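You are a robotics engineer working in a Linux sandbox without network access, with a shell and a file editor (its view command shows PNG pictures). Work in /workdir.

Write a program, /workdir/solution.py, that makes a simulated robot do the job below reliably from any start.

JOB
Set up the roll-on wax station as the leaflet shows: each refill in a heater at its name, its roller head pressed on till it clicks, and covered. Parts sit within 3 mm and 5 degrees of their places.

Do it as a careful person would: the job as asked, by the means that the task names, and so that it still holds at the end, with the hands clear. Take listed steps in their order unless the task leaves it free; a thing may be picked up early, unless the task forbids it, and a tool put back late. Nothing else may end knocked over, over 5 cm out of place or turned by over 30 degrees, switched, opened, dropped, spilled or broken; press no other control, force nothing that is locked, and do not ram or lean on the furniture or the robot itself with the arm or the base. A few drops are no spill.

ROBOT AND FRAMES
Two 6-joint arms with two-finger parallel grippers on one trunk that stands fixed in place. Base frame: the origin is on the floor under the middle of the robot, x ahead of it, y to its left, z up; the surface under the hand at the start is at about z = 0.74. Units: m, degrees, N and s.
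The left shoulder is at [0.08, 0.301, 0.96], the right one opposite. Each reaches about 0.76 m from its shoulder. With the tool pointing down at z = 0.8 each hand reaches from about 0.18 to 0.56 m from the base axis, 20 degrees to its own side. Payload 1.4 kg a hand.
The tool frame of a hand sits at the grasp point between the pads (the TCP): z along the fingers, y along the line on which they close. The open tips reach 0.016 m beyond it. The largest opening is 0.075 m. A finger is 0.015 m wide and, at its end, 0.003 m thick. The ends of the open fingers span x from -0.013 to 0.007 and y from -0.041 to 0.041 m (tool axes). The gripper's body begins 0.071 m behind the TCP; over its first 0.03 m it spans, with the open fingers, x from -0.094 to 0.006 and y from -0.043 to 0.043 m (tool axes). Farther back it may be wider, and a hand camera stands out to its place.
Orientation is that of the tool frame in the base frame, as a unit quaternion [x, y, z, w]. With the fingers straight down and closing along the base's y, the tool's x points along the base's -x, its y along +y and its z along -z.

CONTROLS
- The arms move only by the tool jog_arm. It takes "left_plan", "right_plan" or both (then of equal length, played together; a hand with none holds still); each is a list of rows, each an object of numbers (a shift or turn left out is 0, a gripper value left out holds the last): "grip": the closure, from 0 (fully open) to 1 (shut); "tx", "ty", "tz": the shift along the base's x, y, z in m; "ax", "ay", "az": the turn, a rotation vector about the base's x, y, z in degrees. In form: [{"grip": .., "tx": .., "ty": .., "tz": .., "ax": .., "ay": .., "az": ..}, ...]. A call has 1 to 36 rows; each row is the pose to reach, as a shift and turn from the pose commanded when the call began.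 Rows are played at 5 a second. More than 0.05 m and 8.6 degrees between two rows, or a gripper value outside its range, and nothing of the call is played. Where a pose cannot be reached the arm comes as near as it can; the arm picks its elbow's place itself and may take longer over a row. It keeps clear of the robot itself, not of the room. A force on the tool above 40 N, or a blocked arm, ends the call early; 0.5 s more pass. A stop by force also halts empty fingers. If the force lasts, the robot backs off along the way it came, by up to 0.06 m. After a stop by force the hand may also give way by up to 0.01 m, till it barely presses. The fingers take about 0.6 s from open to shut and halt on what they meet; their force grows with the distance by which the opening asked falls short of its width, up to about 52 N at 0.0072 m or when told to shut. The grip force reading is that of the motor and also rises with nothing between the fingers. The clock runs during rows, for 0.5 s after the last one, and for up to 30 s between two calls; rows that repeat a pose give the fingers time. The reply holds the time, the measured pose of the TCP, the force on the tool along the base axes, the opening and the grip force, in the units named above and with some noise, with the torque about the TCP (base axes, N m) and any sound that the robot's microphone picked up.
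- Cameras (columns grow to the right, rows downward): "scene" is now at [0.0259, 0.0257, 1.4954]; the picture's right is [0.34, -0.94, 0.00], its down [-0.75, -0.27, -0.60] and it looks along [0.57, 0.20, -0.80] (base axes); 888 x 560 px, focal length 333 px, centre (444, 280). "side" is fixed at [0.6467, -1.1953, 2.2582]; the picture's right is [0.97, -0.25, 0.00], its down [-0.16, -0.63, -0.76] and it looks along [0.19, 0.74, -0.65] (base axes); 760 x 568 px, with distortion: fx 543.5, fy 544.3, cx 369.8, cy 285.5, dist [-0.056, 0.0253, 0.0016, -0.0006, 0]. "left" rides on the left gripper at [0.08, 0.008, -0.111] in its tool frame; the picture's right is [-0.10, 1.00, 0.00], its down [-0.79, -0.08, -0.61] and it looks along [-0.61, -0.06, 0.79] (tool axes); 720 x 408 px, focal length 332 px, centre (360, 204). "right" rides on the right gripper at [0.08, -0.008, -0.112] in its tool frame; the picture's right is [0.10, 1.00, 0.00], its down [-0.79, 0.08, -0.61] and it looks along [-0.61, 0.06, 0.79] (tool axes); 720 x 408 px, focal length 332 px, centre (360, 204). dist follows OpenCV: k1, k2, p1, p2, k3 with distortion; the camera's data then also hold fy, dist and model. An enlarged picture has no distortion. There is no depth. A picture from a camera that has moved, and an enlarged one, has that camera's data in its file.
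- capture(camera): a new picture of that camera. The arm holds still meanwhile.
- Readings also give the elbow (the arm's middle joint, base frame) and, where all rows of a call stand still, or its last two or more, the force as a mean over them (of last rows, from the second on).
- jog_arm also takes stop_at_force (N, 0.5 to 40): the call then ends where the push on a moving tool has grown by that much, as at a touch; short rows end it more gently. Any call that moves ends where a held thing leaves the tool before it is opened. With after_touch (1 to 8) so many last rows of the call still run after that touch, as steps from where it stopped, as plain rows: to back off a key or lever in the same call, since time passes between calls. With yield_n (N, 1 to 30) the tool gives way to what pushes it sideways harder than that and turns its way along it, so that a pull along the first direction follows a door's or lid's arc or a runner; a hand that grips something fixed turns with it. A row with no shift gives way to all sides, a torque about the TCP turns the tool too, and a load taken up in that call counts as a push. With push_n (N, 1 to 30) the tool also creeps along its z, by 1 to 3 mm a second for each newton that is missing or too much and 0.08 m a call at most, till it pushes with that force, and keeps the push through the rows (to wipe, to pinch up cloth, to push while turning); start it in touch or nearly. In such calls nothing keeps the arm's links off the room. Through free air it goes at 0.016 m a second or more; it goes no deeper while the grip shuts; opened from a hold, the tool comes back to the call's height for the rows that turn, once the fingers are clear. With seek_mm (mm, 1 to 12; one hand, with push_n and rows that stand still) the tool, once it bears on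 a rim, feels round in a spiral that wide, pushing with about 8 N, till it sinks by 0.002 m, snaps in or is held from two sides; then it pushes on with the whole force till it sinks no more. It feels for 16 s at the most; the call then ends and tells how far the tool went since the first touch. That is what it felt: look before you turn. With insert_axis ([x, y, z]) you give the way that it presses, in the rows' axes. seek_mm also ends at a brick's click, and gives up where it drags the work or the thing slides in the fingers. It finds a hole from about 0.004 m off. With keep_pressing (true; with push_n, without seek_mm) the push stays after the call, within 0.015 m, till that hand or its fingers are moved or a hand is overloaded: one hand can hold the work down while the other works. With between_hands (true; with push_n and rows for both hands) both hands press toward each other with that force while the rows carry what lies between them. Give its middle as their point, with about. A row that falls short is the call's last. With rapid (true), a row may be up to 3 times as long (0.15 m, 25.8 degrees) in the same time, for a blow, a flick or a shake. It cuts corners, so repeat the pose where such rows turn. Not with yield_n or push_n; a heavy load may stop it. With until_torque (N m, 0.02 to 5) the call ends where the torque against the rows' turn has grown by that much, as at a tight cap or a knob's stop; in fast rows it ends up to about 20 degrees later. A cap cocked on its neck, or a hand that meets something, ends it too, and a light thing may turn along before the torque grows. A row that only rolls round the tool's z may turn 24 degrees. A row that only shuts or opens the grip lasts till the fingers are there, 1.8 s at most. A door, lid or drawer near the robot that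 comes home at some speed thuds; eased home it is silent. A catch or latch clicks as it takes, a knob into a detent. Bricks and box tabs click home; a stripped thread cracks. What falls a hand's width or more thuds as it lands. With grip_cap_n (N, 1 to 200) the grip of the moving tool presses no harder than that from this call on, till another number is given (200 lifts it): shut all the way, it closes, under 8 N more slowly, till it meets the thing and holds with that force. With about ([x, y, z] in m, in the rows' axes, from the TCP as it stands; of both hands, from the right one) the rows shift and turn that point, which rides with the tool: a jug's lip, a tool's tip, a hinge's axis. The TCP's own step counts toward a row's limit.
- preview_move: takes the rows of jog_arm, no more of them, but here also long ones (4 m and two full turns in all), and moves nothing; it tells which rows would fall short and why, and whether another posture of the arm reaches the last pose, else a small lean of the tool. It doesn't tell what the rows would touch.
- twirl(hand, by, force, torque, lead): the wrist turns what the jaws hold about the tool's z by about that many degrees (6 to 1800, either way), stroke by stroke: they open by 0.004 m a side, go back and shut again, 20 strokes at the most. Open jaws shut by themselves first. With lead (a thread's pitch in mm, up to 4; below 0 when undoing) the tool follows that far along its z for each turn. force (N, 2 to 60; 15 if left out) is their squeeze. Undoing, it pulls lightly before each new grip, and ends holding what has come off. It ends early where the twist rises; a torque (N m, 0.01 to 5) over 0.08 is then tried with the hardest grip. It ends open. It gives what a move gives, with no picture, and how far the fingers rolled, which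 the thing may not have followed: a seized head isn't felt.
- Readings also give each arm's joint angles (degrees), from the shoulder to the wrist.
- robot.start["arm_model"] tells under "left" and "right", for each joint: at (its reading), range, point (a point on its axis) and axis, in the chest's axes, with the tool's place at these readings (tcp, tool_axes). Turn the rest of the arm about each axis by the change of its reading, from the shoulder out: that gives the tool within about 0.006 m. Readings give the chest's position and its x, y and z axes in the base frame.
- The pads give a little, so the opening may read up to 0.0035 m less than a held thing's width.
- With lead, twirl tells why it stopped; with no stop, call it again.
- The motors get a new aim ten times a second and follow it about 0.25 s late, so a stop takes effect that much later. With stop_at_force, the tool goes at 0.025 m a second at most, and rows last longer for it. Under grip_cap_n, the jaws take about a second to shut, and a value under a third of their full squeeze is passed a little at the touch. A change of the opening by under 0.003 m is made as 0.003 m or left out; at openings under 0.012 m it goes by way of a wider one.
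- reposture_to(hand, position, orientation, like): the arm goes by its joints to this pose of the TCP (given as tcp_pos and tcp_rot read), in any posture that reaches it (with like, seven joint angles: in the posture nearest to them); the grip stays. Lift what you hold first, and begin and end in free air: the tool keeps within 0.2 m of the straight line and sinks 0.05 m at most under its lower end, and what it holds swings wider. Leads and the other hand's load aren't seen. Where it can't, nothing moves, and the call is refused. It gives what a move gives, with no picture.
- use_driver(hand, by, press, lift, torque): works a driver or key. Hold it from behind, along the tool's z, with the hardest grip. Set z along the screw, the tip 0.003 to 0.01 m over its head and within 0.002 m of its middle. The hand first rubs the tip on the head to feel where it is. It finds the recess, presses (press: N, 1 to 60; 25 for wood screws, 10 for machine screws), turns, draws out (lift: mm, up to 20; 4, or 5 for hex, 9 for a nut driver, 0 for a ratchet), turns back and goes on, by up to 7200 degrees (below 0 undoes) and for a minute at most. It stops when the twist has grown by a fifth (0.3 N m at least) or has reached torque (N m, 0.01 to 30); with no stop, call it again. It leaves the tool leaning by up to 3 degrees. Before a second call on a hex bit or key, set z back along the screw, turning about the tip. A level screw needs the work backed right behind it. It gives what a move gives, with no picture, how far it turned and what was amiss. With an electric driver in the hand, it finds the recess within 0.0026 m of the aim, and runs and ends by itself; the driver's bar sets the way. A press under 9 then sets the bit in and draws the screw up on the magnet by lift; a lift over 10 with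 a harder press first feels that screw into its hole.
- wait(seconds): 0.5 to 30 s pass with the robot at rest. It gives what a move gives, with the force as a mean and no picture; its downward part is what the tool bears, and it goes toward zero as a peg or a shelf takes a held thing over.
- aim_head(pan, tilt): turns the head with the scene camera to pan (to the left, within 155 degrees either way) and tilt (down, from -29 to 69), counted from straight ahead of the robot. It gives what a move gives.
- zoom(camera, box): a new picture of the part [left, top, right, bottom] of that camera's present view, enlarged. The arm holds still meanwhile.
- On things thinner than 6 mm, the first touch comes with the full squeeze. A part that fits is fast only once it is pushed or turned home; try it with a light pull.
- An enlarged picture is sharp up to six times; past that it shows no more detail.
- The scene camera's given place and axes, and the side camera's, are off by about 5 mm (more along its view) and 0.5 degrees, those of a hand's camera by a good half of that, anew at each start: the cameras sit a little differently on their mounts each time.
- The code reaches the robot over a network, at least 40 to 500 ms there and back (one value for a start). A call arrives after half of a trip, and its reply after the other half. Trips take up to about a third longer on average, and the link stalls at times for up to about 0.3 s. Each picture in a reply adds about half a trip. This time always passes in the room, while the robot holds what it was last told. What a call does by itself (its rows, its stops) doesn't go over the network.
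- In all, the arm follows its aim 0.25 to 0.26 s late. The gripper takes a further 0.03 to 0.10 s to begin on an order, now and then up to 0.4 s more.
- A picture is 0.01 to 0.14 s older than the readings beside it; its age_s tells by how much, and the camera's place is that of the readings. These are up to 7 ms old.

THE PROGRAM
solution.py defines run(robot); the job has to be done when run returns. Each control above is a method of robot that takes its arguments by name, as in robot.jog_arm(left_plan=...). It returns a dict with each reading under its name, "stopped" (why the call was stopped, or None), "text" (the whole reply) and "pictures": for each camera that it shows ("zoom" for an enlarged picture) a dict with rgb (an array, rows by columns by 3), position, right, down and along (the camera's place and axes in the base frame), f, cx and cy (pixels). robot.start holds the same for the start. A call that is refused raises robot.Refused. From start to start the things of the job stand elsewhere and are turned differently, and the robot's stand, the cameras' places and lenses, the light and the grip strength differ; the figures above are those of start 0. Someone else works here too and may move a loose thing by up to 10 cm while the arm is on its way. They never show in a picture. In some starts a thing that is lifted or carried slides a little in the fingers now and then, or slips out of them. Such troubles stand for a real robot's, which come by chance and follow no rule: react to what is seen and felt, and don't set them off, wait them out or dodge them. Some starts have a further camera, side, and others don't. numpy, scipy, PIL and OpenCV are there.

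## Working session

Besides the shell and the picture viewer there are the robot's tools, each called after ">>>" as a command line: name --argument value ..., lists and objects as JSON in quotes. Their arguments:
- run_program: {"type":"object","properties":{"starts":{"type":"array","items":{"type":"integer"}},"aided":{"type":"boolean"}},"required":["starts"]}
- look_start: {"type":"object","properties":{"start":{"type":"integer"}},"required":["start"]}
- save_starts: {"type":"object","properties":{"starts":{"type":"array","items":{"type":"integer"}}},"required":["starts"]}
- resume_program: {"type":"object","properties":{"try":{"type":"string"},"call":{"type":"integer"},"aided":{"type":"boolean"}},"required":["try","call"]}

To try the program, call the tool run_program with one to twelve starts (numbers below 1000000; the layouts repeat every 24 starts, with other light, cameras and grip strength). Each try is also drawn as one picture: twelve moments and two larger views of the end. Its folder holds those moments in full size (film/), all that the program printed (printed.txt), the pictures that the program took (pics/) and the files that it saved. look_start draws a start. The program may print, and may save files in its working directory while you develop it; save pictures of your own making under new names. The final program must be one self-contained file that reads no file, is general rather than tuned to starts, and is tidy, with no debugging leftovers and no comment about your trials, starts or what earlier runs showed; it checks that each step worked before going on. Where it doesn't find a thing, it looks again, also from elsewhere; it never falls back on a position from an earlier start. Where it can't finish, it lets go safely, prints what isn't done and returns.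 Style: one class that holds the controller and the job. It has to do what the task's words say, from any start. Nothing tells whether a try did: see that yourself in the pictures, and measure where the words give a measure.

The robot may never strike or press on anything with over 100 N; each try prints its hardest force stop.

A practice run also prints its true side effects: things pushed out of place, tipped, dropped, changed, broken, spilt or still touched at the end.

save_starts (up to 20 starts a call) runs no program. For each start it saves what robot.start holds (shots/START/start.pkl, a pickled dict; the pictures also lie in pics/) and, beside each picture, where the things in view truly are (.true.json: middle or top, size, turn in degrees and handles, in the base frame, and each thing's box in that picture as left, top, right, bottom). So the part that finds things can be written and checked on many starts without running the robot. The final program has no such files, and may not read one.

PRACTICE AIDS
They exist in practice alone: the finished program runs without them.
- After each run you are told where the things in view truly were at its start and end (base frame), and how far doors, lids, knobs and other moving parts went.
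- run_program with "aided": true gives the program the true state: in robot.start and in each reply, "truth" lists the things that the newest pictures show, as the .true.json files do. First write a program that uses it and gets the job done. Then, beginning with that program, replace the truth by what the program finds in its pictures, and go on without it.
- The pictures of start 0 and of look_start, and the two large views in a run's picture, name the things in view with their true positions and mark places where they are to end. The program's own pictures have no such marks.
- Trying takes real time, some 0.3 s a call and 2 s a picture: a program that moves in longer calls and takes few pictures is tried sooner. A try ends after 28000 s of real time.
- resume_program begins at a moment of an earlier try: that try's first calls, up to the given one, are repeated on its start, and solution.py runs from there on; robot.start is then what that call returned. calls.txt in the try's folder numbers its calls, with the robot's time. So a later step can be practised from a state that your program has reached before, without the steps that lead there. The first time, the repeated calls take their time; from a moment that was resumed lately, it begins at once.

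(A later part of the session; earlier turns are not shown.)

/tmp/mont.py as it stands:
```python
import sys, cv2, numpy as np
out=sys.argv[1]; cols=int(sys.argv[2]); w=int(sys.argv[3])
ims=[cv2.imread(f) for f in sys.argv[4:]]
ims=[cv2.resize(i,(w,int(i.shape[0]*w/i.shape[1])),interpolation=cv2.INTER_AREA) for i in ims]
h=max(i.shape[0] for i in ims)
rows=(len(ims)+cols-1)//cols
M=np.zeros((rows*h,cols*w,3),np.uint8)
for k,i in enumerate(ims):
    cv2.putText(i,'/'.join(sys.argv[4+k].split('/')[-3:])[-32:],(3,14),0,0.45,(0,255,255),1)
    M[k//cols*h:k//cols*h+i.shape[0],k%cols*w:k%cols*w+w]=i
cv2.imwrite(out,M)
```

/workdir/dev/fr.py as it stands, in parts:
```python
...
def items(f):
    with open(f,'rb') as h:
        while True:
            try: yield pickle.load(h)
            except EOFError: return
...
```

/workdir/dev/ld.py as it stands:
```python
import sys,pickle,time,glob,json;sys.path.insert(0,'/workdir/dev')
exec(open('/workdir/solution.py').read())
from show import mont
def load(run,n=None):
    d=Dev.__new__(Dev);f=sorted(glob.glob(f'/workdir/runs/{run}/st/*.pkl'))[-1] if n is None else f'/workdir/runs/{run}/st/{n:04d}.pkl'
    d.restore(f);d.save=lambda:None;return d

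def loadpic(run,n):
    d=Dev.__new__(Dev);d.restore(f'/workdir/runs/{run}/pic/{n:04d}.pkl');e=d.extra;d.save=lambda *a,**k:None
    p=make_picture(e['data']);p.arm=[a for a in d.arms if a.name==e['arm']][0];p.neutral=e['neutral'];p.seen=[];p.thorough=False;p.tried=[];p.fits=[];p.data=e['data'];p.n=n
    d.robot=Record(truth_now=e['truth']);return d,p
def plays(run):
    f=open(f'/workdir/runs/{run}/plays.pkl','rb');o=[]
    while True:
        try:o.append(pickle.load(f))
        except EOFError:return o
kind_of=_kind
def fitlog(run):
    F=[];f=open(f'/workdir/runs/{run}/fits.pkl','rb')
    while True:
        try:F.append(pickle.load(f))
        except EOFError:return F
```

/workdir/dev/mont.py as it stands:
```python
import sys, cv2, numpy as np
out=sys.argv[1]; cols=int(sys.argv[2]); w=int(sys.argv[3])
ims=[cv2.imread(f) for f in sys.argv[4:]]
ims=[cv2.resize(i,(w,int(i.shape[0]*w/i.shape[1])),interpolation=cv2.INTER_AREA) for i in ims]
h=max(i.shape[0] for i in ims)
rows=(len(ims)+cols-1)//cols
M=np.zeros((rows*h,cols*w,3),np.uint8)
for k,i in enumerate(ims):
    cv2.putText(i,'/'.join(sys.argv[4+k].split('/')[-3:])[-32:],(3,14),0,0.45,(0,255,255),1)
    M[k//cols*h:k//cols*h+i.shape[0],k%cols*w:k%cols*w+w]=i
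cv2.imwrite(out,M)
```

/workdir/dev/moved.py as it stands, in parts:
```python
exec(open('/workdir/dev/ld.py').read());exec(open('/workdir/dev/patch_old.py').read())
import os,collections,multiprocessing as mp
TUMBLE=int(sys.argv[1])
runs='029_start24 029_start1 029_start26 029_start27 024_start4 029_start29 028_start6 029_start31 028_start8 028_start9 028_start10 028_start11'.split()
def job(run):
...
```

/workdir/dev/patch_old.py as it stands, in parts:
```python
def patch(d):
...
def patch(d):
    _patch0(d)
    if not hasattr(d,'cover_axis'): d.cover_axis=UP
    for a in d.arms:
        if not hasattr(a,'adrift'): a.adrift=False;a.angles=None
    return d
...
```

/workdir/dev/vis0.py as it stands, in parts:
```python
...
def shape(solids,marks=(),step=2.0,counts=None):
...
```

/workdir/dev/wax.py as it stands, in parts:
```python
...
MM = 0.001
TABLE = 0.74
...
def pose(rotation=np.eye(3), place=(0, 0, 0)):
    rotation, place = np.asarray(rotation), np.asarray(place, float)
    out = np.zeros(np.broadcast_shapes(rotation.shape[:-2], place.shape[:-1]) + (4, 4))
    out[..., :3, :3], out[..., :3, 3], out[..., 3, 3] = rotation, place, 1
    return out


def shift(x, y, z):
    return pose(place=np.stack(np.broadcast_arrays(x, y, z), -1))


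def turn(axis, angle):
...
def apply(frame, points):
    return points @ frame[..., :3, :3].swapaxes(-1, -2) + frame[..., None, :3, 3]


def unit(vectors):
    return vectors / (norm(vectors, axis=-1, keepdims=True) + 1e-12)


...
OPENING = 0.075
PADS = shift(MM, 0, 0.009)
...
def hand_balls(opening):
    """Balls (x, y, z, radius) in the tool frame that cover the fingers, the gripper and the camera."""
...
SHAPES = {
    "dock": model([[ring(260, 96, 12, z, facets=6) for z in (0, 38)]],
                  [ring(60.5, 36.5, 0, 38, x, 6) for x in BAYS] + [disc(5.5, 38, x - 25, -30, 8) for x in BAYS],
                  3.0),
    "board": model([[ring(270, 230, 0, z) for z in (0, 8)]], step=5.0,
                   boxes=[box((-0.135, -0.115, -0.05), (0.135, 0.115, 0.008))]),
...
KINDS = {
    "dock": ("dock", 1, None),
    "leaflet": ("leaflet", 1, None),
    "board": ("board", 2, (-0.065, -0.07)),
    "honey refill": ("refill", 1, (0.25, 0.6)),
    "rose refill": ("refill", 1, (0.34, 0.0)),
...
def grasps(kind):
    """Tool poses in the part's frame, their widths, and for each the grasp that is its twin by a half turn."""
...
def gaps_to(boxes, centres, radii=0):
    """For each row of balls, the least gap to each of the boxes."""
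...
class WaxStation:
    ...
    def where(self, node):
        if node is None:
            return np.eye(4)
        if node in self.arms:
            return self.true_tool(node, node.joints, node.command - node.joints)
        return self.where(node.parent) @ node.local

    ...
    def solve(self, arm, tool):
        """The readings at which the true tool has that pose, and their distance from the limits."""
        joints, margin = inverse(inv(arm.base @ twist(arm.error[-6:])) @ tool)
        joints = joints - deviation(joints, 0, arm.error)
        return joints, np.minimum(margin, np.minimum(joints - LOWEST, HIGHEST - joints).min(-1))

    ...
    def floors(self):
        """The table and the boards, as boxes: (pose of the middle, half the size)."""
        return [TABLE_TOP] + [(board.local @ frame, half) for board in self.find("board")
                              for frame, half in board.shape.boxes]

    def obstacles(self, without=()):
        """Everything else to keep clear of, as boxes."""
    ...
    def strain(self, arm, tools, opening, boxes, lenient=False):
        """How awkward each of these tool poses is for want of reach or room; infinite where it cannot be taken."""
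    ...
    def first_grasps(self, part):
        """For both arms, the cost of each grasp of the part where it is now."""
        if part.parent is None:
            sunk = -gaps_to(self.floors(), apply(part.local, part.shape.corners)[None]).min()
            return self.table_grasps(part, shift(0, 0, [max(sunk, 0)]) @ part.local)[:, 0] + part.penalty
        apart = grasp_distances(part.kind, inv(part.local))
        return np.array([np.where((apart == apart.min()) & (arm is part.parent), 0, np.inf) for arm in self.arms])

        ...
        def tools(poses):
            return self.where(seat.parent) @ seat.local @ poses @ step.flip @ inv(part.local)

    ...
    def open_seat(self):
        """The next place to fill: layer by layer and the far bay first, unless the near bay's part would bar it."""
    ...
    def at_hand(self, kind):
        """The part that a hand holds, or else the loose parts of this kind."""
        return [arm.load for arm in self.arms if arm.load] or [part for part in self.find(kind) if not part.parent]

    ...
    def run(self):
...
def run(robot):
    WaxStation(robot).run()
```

```bash
cd /workdir; cat > dev/skew.py <<'E'
exec(open('/workdir/dev/ld.py').read());exec(open('/workdir/dev/patch_old.py').read())
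import os,collections,multiprocessing as mp
runs='029_start24 029_start1 029_start26 029_start27 024_start4 029_start29 028_start6 029_start31 028_start8 028_start9 028_start10 028_start11'.split()
@lru_cache(9)
def askew0(kind,most):
    S=SHAPES[KINDS[kind][0]];h=grasps(kind)
    a,b=np.reshape(np.meshgrid(*[radians(np.arange(-30,31,7.5))]*2),(2,-1));ok=np.hypot(a,b)<=radians(most);a,b=a[ok],b[ok]
    T=(h.tools[::2,None]@(PADS@turn(2,a)@turn(0,b)@inv(PADS))).reshape(-1,4,4)
    T=np.concatenate([T@shift(0,0,-z) for z in (0,.005,.01)])
    g=gaps_to(S.boxes,apply(T,hand_balls(OPENING)[:,:3]),hand_balls(OPENING)[:,3]).min(1)
    w=np.tile(np.repeat(h.widths[::2],len(a)),3)
    tips=np.stack([(T@shift(MM,s*w/2*0.95,.012))[:,:3,3] for s in(1,-1)],1)
    inside=((abs(tips-S.middle)-S.half).max((1,2))<0)&(np.sort(abs(tips-S.middle)-S.half,axis=2)[...,1].max(1)<-.003)
    return T[(g>.0035)&inside]
def job(run):
    rng=np.random.default_rng(len(run)+int(run.split('start')[1]));out=[];done=set()
    for f in sorted(os.listdir(f'/workdir/runs/{run}/st')):
        d=patch(load(run,int(f[:4])));d.note=lambda *a,**k:0;seat=d.open_seat()
        if not seat or (seat.bay,seat.kind) in done or any(a.load for a in d.arms) or not d.at_hand(seat.kind): continue
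        if 'sleeve' not in seat.kind and 'refill' not in seat.kind: continue
        done.add((seat.bay,seat.kind));part=d.at_hand(seat.kind)[0];home=part.local;S=part.shape
        for o in d.at_hand(seat.kind)[1:]: d.things.remove(o)
        for k in range(12):
            a=rng.uniform(0,7);c=apply(home,S.middle[None])[0]+rng.uniform(.03,.09)*np.array([np.cos(a),np.sin(a),0])
            R=turn(2,a+np.pi/2+rng.normal(0,.4))@turn(0,np.pi/2)@turn(2,np.pi/2*(rng.random()<.2))
            P=pose(place=c)@R@pose(place=-S.middle);P=shift(0,0,TABLE-apply(P,S.corners)[:,2].min())@P
            if gaps_to(d.floors()[1:],apply(P,S.skin)[None]).min()<0: P=shift(0,0,.008)@P
            if c[0]<.27 or gaps_to(d.obstacles([part]),apply(P,S.skin)[None]).min()<.002: continue
            part.local=P;cost=d.first_grasps(part).min();res=[np.isfinite(cost)]
            if not res[0]:
                for most in (16,23,31):
                    T=P@askew0(seat.kind,most)
                    res.append(min(np.where(d.solve(arm,shift(0,0,.04)@T)[1]>.03,d.strain(arm,T,OPENING,d.obstacles([part])),np.inf).min() for arm in d.arms))
                arm=d.arms[int(c[1]<0)];v=c[:2]-arm.base[:2,3]
                g=[(round(1000*gaps_to([(d.where(t)@fr,h) for fr,h in t.shape.boxes],apply(P,S.skin)[None]).min()),t.kind) for t in d.things if t is not part and t.kind!='board']
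                print(run[9:],seat.kind[-6:],np.round(c[:2]*100),'r%.2f phi%.0f'%(norm(v),np.degrees(np.arccos(unit(v)@P[:2,2]))),min(g) if min(g)[0]<30 else '',np.array(res[1:]),flush=True)
            out.append((seat.kind.split()[-1],bool(res[0]),tuple(np.isfinite(res[1:]).tolist())))
    return out
print(sorted(collections.Counter(sum(mp.Pool(2).map(job,runs,1),[])).items()))
E
OMP_NUM_THREADS=1 timeout 560 python3 dev/skew.py
```

```text
1 sleeve [71. 35.] r0.65 phi75  [inf 0.6 0. ]
24 sleeve [61. 29.] r0.55 phi94  [0. 0. 0.]
1 sleeve [72. 38.] r0.66 phi66  [inf 0.1 0. ]
1 sleeve [74. 33.] r0.68 phi54  [0.2 0.  0. ]
24 sleeve [61. 26.] r0.55 phi83  [0. 0. 0.]
1 sleeve [67. 26.] r0.61 phi99  [inf 0.1 0. ]
24 sleeve [60. 40.] r0.55 phi78  [0. 0. 0.]
1 sleeve [67. 24.] r0.62 phi89 (27, 'leaflet') [inf 0.3 0.1]
1 sleeve [74. 35.] r0.69 phi46  [0.1 0.  0. ]
1 sleeve [67. 26.] r0.62 phi91  [inf 0.3 0.1]
1 sleeve [72. 39.] r0.67 phi88  [inf inf inf]
1 sleeve [65. 35.] r0.59 phi79  [0.1 0.  0. ]
24 refill [ 53. -25.] r0.48 phi84 (5, 'rose refill') [0.3 0.2 0.1]
1 sleeve [70. 27.] r0.64 phi81  [inf 0.8 0.8]
1 sleeve [70. 33.] r0.65 phi49  [0. 0. 0.]
1 sleeve [73. 33.] r0.67 phi59  [0.2 0.  0. ]
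1 sleeve [71. 35.] r0.65 phi62  [0.1 0.  0. ]
24 refill [ 51. -19.] r0.46 phi118 (3, 'narrow head') [0.8 0.3 0.2]
1 sleeve [69. 28.] r0.63 phi83  [inf inf  0.]
1 sleeve [64. 29.] r0.58 phi101  [0. 0. 0.]
1 sleeve [68. 27.] r0.62 phi58  [0. 0. 0.]
26 refill [ 50. -29.] r0.44 phi48 (2, 'rose refill') [2.5 0.4 0.4]
1 refill [ 59. -38.] r0.53 phi89 (4, 'rose refill') [inf inf inf]
1 refill [ 62. -46.] r0.58 phi23  [0. 0. 0.]
27 refill [ 65. -31.] r0.59 phi26  [0.2 0.  0. ]
1 refill [ 57. -23.] r0.52 phi91  [0. 0. 0.]
27 refill [ 62. -29.] r0.56 phi25 (26, 'aloe refill') [0. 0. 0.]
4 sleeve [61.  5.] r0.60 phi77  [0.2 0.  0. ]
27 refill [ 62. -25.] r0.56 phi46  [0.1 0.  0. ]
4 sleeve [61.  4.] r0.61 phi78  [0.1 0.  0. ]
29 refill [ 63. -26.] r0.57 phi39 (20, 'rose refill') [0.1 0.  0. ]
4 sleeve [64. 14.] r0.60 phi97 (25, 'leaflet') [0.7 0.  0. ]
4 sleeve [65.  8.] r0.63 phi62 (10, 'leaflet') [0. 0. 0.]
29 refill [ 65. -27.] r0.59 phi38 (27, 'rose refill') [1.6 0.1 0. ]
29 refill [ 65. -26.] r0.59 phi43  [1.1 0.  0. ]
4 sleeve [63. 15.] r0.59 phi111 (27, 'leaflet') [0. 0. 0.]
29 refill [ 59. -52.] r0.58 phi95  [0. 0. 0.]
4 sleeve [63.  2.] r0.64 phi85 (14, 'leaflet') [inf 1.2 0.3]
4 sleeve [60.  5.] r0.60 phi86  [4.5 0.  0. ]
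4 refill [ 47. -24.] r0.42 phi171 (5, 'medium head') [1.3 0.3 0.2]
6 sleeve [61.  7.] r0.59 phi107 (24, 'leaflet') [0.1 0.  0. ]
4 refill [ 60. -35.] r0.54 phi80 (22, 'rose refill') [0.7 0.4 0.3]
4 refill [ 60. -38.] r0.55 phi21  [0. 0. 0.]
31 sleeve [61. 40.] r0.56 phi101  [0. 0. 0.]
4 refill [ 61. -41.] r0.56 phi5  [0. 0. 0.]
31 sleeve [66. 54.] r0.65 phi89  [inf inf inf]
31 sleeve [63. 44.] r0.59 phi84  [0.1 0.  0. ]
31 sleeve [68. 43.] r0.63 phi89  [inf inf 0.4]
31 sleeve [61. 42.] r0.56 phi101  [0. 0. 0.]
31 sleeve [60. 54.] r0.59 phi84  [0.1 0.  0. ]
31 sleeve [63. 42.] r0.58 phi95  [0. 0. 0.]
8 refill [ 60. -13.] r0.57 phi52 (15, 'leaflet') [0.6 0.1 0.1]
31 sleeve [65. 53.] r0.64 phi54  [0. 0. 0.]
8 refill [ 60. -13.] r0.56 phi58 (14, 'dock') [1.  0.2 0.1]
31 sleeve [60. 50.] r0.57 phi95  [0. 0. 0.]
31 sleeve [68. 42.] r0.63 phi80  [inf 0.1 0. ]
9 sleeve [65. 36.] r0.59 phi90  [0. 0. 0.]
31 sleeve [59. 53.] r0.58 phi86  [0.1 0.  0. ]
9 sleeve [68. 46.] r0.64 phi81  [inf  0.  0.]
31 sleeve [67. 42.] r0.62 phi61  [0. 0. 0.]
9 sleeve [61. 48.] r0.58 phi86  [0. 0. 0.]
31 refill [ 63. -22.] r0.57 phi85  [0. 0. 0.]
10 sleeve [68. 22.] r0.62 phi80  [inf  0.  0.]
9 refill [ 59. -15.] r0.55 phi102 (24, 'dock') [0. 0. 0.]
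10 sleeve [66. 29.] r0.60 phi74  [0. 0. 0.]
10 sleeve [62. 32.] r0.56 phi105  [0. 0. 0.]
9 refill [ 62. -26.] r0.56 phi100 (16, 'rose refill') [inf 3.4 1. ]
10 sleeve [64. 31.] r0.58 phi86  [0. 0. 0.]
10 sleeve [62. 24.] r0.56 phi106  [0. 0. 0.]
9 refill [ 59. -13.] r0.56 phi98 (9, 'dock') [0.1 0.  0. ]
10 sleeve [67. 33.] r0.61 phi81  [inf  0.  0.]
9 refill [ 65. -14.] r0.61 phi39 (24, 'dock') [0.3 0.1 0. ]
10 sleeve [65. 16.] r0.60 phi79  [0.2 0.  0. ]
10 sleeve [65. 16.] r0.61 phi64 (23, 'leaflet') [0. 0. 0.]
9 refill [ 63. -28.] r0.57 phi98  [0. 0. 0.]
9 refill [ 67. -44.] r0.63 phi63  [0. 0. 0.]
9 refill [ 64. -32.] r0.58 phi104  [0. 0. 0.]
10 refill [ 60. -36.] r0.55 phi64 (2, 'honey refill') [inf 3.9 3.9]
11 sleeve [64. 21.] r0.58 phi80 (14, 'leaflet') [0.1 0.  0. ]
[(('refill', False, (False, False, False)), 1), (('refill', False, (False, True, True)), 2), (('refill', False, (True, True, True)), 25), (('refill', True, ()), 275), (('sleeve', False, (False, False, False)), 2), (('sleeve', False, (False, False, True)), 2), (('sleeve', False, (False, True, True)), 11), (('sleeve', False, (True, True, True)), 36), (('sleeve', True, ()), 294)]
```

```bash
cd /workdir; v(){ grep -v "adopt?\|      pic" runs/$1/log.txt | awk -F'[][ ]' '/^\[/{n=$2} n>='$2' && n<='$3 | cut -c1-200; echo; }; v 032_start33 474 520; v 032_start53 198 215; v 032_start53 305 322; grep -h reconsider runs/032_*/log.txt | awk '{print $(NF-6),$(NF-3),$NF}' | sort | head -12
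```

```text
[476 1034s] plan cover [40. 13. 74.] up 1.0 right FINAL cost 3.4 w25 tilt pick 49 put 50
[479 1047s] reconsider cover 0.84/1.00 m39 > 0.84/1.00 m39 c0.59 dz1.00
[486 1059s] grasp [ 1.2  0.4 -0.7] [ 0.1  0.4 -0.1] 24.6
[490 1065s] regain cover 0.85 0.88 1.00 [ -3.8  -0.3  10.    0.2 -17.2  -0.7] T[0.62, -0.014, 0.94] y-171 t0
[490 1065s] TROUBLE the cover has slid in the fingers
[490 1065s] SETBACK the cover has slid in the fingers
[491 1072s] plan cover [60. -1. 96.] up 1.0 right stage [ 50. -31.  76.] cost 6.7 w25 tilt pick 47 put 37
[501 1097s] plan cover [ 51. -31.  75.] up 1.0 right FINAL cost 4.4 w25 tilt pick 53 put 50
[503 1104s] reconsider cover 0.95/1.00 m52 > 0.95/1.00 m52 c0.63 dz1.00
[511 1116s] grasp [-1.5  0.3  0.9] [-0.2  0.2 -0.4] 24.6
[516 1123s]    hover [-0.2  2.  37.9] [ 0.1 -1.2  0.1] lag [ 0.3 -1.6  0.2 -0.5 -0.4 -0.3] T[0.622, -0.016, 0.94] y-170 t2
[519 1126s]    ready [ 8.   inf 10.3  0.9] [-6.   9.8] [-2.5  3.4 21.9] [-10.1  -7.2  -0.5] lag [-0.3  0.9 -0.8  0.6  0.6 -0.5] T[0.624, -0.02, 0.927] y-169 t11

[200 405s]    sits? [ 0.7 -0.1  1.4] [0.1 0.3] T[0.628, -0.053, 0.825] y-149 t0
[200 405s] plan rose refill [ 54. -34.  75.] up 1.0 right FINAL cost 1.2 w25 tilt pick 30 put 30
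[202 410s] reconsider rose refill 0.60/0.70 m11 > 0.81/0.74 m48 c0.47 dz1.00
[202 410s] SETBACK the rose refill lies otherwise than it seemed
[204 414s] plan rose refill [ 55. -36.  75.] up 1.0 right FINAL cost 0.8 w25 tilt pick 30 put 30
[206 416s] reconsider rose refill 0.88/0.66 m50 > 0.85/0.68 m48 c0.46 dz1.00
[211 424s] grasp [-2.3  0.2 -2.9] [ 0.  -0.4 -0.1] 24.8

[305 587s]    sits? [ 0.  -0.4  5.5] [-1.6  0.2] T[0.628, -0.054, 0.897] y30 t0
[305 587s] pressing right 2.8 25.9 40.3 5.0
[313 603s]    ready [-3.6  1.9 -5. ]
[315 606s]    push 4 [ 0.6 -2.1  0.7] [ 0.1  2.8  1.3  3.5 -1.   0.2] 6.2 T[0.629, -0.054, 0.896] y31 t1
[316 608s]    push 8 [-0.7  0.5  2.3] [ 0.1  4.4  2.5  6.4 -1.3  0.3] 6.5 T[0.629, -0.054, 0.896] y31 t2
[317 609s] TEXT ['heard: snap'] {'heard': 'snap'}
[317 609s]    push 12 [0.6 0.3 4. ] [ 0.2  6.1  3.1  9.4 -1.8  0.4] 6.8 T[0.629, -0.053, 0.894] y31 t2
[318 611s] STOP stopped in row 4 (right hand): the held thing left the tool; the commanded pose is now the measured one
[318 611s] PRESS TROUBLE the right arm was stopped in row 4 (right hand): the held thing left the tool; the commanded pose is now the measured one
[321 615s] plan medium head [ 49. -30.  75.] up 1.0 right FINAL cost 0.8 w25 tilt pick 21 put 20

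0.60/0.70 0.81/0.74 dz1.00
0.82/1.00 0.82/1.00 dz1.00
0.83/1.00 0.83/1.00 dz1.00
0.84/1.00 0.84/1.00 dz1.00
0.84/1.00 0.84/1.00 dz1.00
0.84/1.00 0.85/1.00 dz1.00
0.85/0.79 0.85/0.79 dz1.00
0.86/0.76 0.86/0.75 dz1.00
0.86/0.84 0.56/0.59 dz-0.00
0.86/1.00 0.86/1.00 dz1.00
0.87/0.84 0.51/0.41 dz0.01
0.87/1.00 0.87/1.00 dz1.00awk: cmd. line:1: (FILENAME=- FNR=55) fatal: attempt to access field -1
```

```bash
cd /workdir; grep "pic 48[0-9]\|pic 49[0-9]" runs/032_start33/log.txt | cut -c1-200; ls runs/032_start33/ov | sed -n '/0488/,/0495/p'; python3 dev/mont.py /tmp/m.png 2 720 runs/032_start33/ov/0488.jpg runs/032_start33/ov/0490.jpg
```

```text
      pic 481 right: cove 0.84/0.53/0.9; +cove 0.93/0.57/0.6; +cove 0.88/1.00/0.7
      pic 484 right: +cove 0.95/0.28/0.5; +cove 0.89/1.00/1.3
      pic 488 right: +cove 0.94/0.62/0.7; +cove 0.92/0.99/2.6; +cove 0.88/0.62/1.4
      pic 490 right: cove 0.70/0.66/3.3; cove 0.68/0.73/4.6; cove 0.55/0.90/2.8; cove 0.52/0.91/1.7; cove 0.67/0.78/1.7; cove 0.54/0.63/2.2; cove 0.61/0.65/4.7; cove 0.75/0.32/3.0; cove 0.74/0.28/3.5;
      pic 493 right: +cove 0.75/1.00/1.3; cove 0.80/1.00/2.2; +boar 0.97/0.35/1.1; +slee 0.81/0.27/0.9
0488.jpg
0490.jpg
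0493.jpg
0500.jpg
0501.jpg
0503.jpg
0505.jpg
0507.jpg
0513.jpg
0515.jpg
0516.jpg
0518.jpg
0519.jpg
0522.jpg
0523.jpg
0525.jpg
0527.jpg
0528.jpg
0531.jpg
0532.jpg
0535.jpg
0538.jpg
0540.jpg
0542.jpg
0549.jpg
0551.jpg
0552.jpg
0554.jpg
0555.jpg
0563.jpg
0564.jpg
0567.jpg
0569.jpg
0571.jpg
0573.jpg
0576.jpg
0579.jpg
0580.jpg
0582.jpg
0583.jpg
0590.jpg
0591.jpg
0594.jpg
0597.jpg
0598.jpg
0600.jpg
0601.jpg
0603.jpg
0604.jpg
```

View /tmp/m.png

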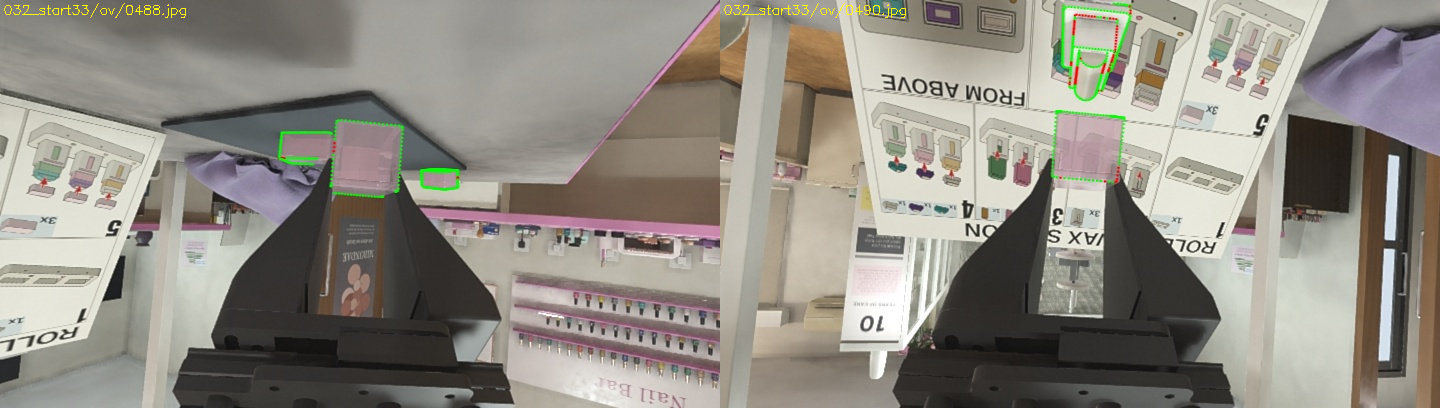

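```bash
cd /workdir; grep regain runs/032_*/log.txt | cut -c6-200; cat dev/held.py; grep -c . runs/032_start33/log.txt
```

```text
032_start33/log.txt:[69 197s] regain sleeve 0.85 0.88 0.68 [13.6 -0.1 -0.6 -0.2 -0.5 -0.1] T[0.63, 0.002, 0.829] y10 t2
032_start33/log.txt:[178 426s] regain honey refill 0.80 0.92 0.94 [-0.   0.3  9.2 -0.2  0.1 -0.3] T[0.464, -0.256, 0.843] y-1 t2
032_start33/log.txt:[490 1065s] regain cover 0.85 0.88 1.00 [ -3.8  -0.3  10.    0.2 -17.2  -0.7] T[0.62, -0.014, 0.94] y-171 t0
032_start53/log.txt:[91 199s] regain sleeve 0.84 None None T[0.543, -0.091, 0.846] y31 t4
032_start53/log.txt:[138 294s] regain sleeve 0.80 0.87 0.90 [-0.   0.7  3.1 -1.6 -0.1  0.5] T[0.476, -0.133, 0.845] y-149 t3
032_start53/log.txt:[487 890s] regain cover 0.87 None None T[0.553, -0.095, 0.93] y31 t0
032_start56/log.txt:[69 176s] regain sleeve 0.74 0.86 0.72 [12.6  0.2 40.9  0.2 -0.7 -0.1] T[0.511, -0.039, 0.828] y97 t2
032_start58/log.txt:[225 497s] regain rose refill 0.74 None None T[0.331, 0.058, 0.772] y-135 t89
exec(open('/workdir/dev/ld.py').read())
import collections
S=collections.defaultdict(list)
for r in sorted(sum([glob.glob(f'/workdir/runs/{g}/pic') for g in sys.argv[1:]],[])):
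    run=r.split('/')[3]
    for e in fitlog(run):
        if not e['load'] or (run,e['n']//1000)==('030_start56',0) or (run=='030_start53' and 100<e['n']<160): continue
        try: d,p=loadpic(run,e['n'])
        except Exception: continue
        d.note=lambda *a,d=d,**k:print(run,d.calls,*a)
        part=p.arm.load;f0=d.fit;d.fit=lambda p,t,*a:f0(p,t,*a) if t is part else None
        d.track(p);S[part.kind].append(p.fits[0][1].support if p.fits else 0)
for k,v in S.items(): v=np.array(v);print(k,len(v),(v==0).sum(),np.round(np.percentile(v[v>0],[2,10,50]),2).tolist())
446
```

```bash
cd /workdir; v(){ grep -v "adopt?" runs/$1/log.txt | awk -F'[][ ]' '/^\[/{n=$2} n>='$2' && n<='$3 | cut -c1-170; echo; }; v 032_start33 50 72;  v 032_start53 126 140; python3 dev/mont.py /tmp/m.png 3 520 runs/032_start33/ov/00{60,62,65,69}.jpg runs/032_start33/ov/0178.jpg runs/032_start53/ov/0{091,138}.jpg
```

```text
[50 164s] reconsider sleeve 0.86/0.84 m67 > 0.56/0.59 m3 c0.33 dz-0.00
      pic 50 left: +dock 0.94/0.69/1.6; +rose 0.92/0.48/0.7; +slee 0.86/0.84/0.6; slee 0.86/0.85/0.3; +narr 0.88/0.56/1.7; +wide 1.02/1.00/1.3; slee 0.86/0.84/0.4
      pic 52 left: +slee 0.91/0.84/0.9
[58 176s] grasp [-2.6 -1.4 -1.3] [0.1 0.  0.4] 34.8
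      pic 54 left: +slee 0.92/0.81/0.9; +cove 0.85/0.59/4.7; cove 0.76/0.61/1.9
      pic 60 left: +slee 0.92/0.60/1.6; +dock 0.94/0.65/2.0; +hone 0.97/0.53/2.6; +rose 0.95/0.30/0.5
      pic 62 left: +slee 0.91/0.59/0.7; +hone 0.91/0.28/4.5
[63 185s]    hover [ 7.3  3.2 48.8] [ 0.  -0.8 -0.7] lag [-0.2  0.6 -1.1 -0.1  0.7  0.4] T[0.603, -0.013, 0.852] y9 t2
      pic 63 right: +boar 0.86/0.26/1.4; +dock 0.92/0.36/1.7; +hone 0.93/0.61/1.6; +rose 0.81/0.46/1.6; rose 0.83/0.48/0.4; slee 0.22/0.27/3.6
      pic 65 left: +slee 0.94/0.60/1.3
[67 190s]    ready [3.8 0.3 0.3 inf] [-5.  -7.9] [ 2.7  1.9 37.3] [ 7.8 -5.2 -0.4] lag [ 0.2  0.5  0.2 -1.3 -0.3 -0.3] T[0.624, -0.003, 0.838] y8 t9
[68 197s]    blind [-10.1  -6.4  25.8] [-0.1  1.6  1.2] lag [-0.8  2.7  0.5  2.8 -2.   0.5] T[0.63, 0.002, 0.829] y10 t2
      pic 66 right: +boar 0.88/0.27/0.8; +dock 0.91/0.42/1.5; +hone 0.93/0.64/1.6; +rose 0.81/0.46/1.0; rose 0.82/0.47/0.5; slee 0.26/0.30/1.1; +slee 0.84/0.31/2.4
[69 197s] regain sleeve 0.85 0.88 0.68 [13.6 -0.1 -0.6 -0.2 -0.5 -0.1] T[0.63, 0.002, 0.829] y10 t2
[69 197s] TROUBLE the sleeve has slid in the fingers
[69 197s] SETBACK the sleeve has slid in the fingers
      pic 69 left: slee 0.70/0.72/3.9; slee 0.77/0.59/1.9; slee 0.42/0.82/3.0; slee 0.51/0.71/2.4; slee 0.54/0.67/4.2; slee 0.53/0.43/2.7; slee 0.34/0.56/3.6; slee 0.41/0
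[71 217s] plan sleeve [62.  1. 81.] up 1.0 left stage [ 50. -16.  75.] cost 3.0 w35 tilt pick 46 put 45
      pic 73 left: +slee 1.00/0.61/0.4; +boar 0.81/0.46/1.4; boar 0.86/0.46/1.2; +rose 0.96/0.28/2.3; +medi 0.90/0.30/4.1; +wide 0.92/1.00/3.7
      pic 80 right: +boar 0.81/0.32/1.4; +boar 0.90/0.30/1.0; +dock 0.96/0.57/2.0; +aloe 0.92/0.53/1.7; +hone 0.83/1.00/2.1; hone 0.83/1.00/1.6; +rose 0.95/1.00/1.8; medi
      pic 81 right: +slee 0.97/0.99/1.1

[133 283s] grasp [-0.8  1.5  2.7] [ 0.   0.4 -0. ] 58.9
      pic 128 left: +slee 0.90/0.78/0.6
      pic 135 left: +slee 0.91/0.70/0.5; +boar 0.95/0.34/1.1
[138 294s] regain sleeve 0.80 0.87 0.90 [-0.   0.7  3.1 -1.6 -0.1  0.5] T[0.476, -0.133, 0.845] y-149 t3
      pic 138 left: slee 0.65/0.79/5.0; slee 0.63/0.79/1.4; slee 0.36/0.65/1.2; slee 0.33/0.26/3.3; slee 0.40/0.29/0.9; slee 0.79/0.85/2.0; slee 0.25/0.73/3.0; slee 0.31/
[139 294s]    hover [  0.6 -11.6  41.5] [-2.8 -0.1 -0.1] lag [-0.2  0.3 -0.2 -1.8 -0.   0. ] T[0.476, -0.133, 0.844] y-149 t3
      pic 139 right: +dock 0.86/0.55/3.1; dock 0.84/0.58/2.0; +hone 0.96/0.41/1.9; +slee 0.88/0.76/1.8; +slee 0.89/0.58/2.2; +slee 0.92/0.85/1.6; +cove 0.87/0.52/1.5; cov
      pic 141 left: +slee 0.89/0.81/1.3; +slee 0.85/0.71/0.7; slee 0.85/0.71/0.4; +narr 0.75/1.00/0.6; narr 0.76/1.00/0.3
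```

```bash
cd /workdir; python3 dev/mont.py /tmp/m.png 3 560 runs/032_start33/ov/00{62,63,66,69}.jpg runs/032_start33/ov/0178.jpg runs/032_start53/ov/0138.jpg
```

```text
(no output)
```

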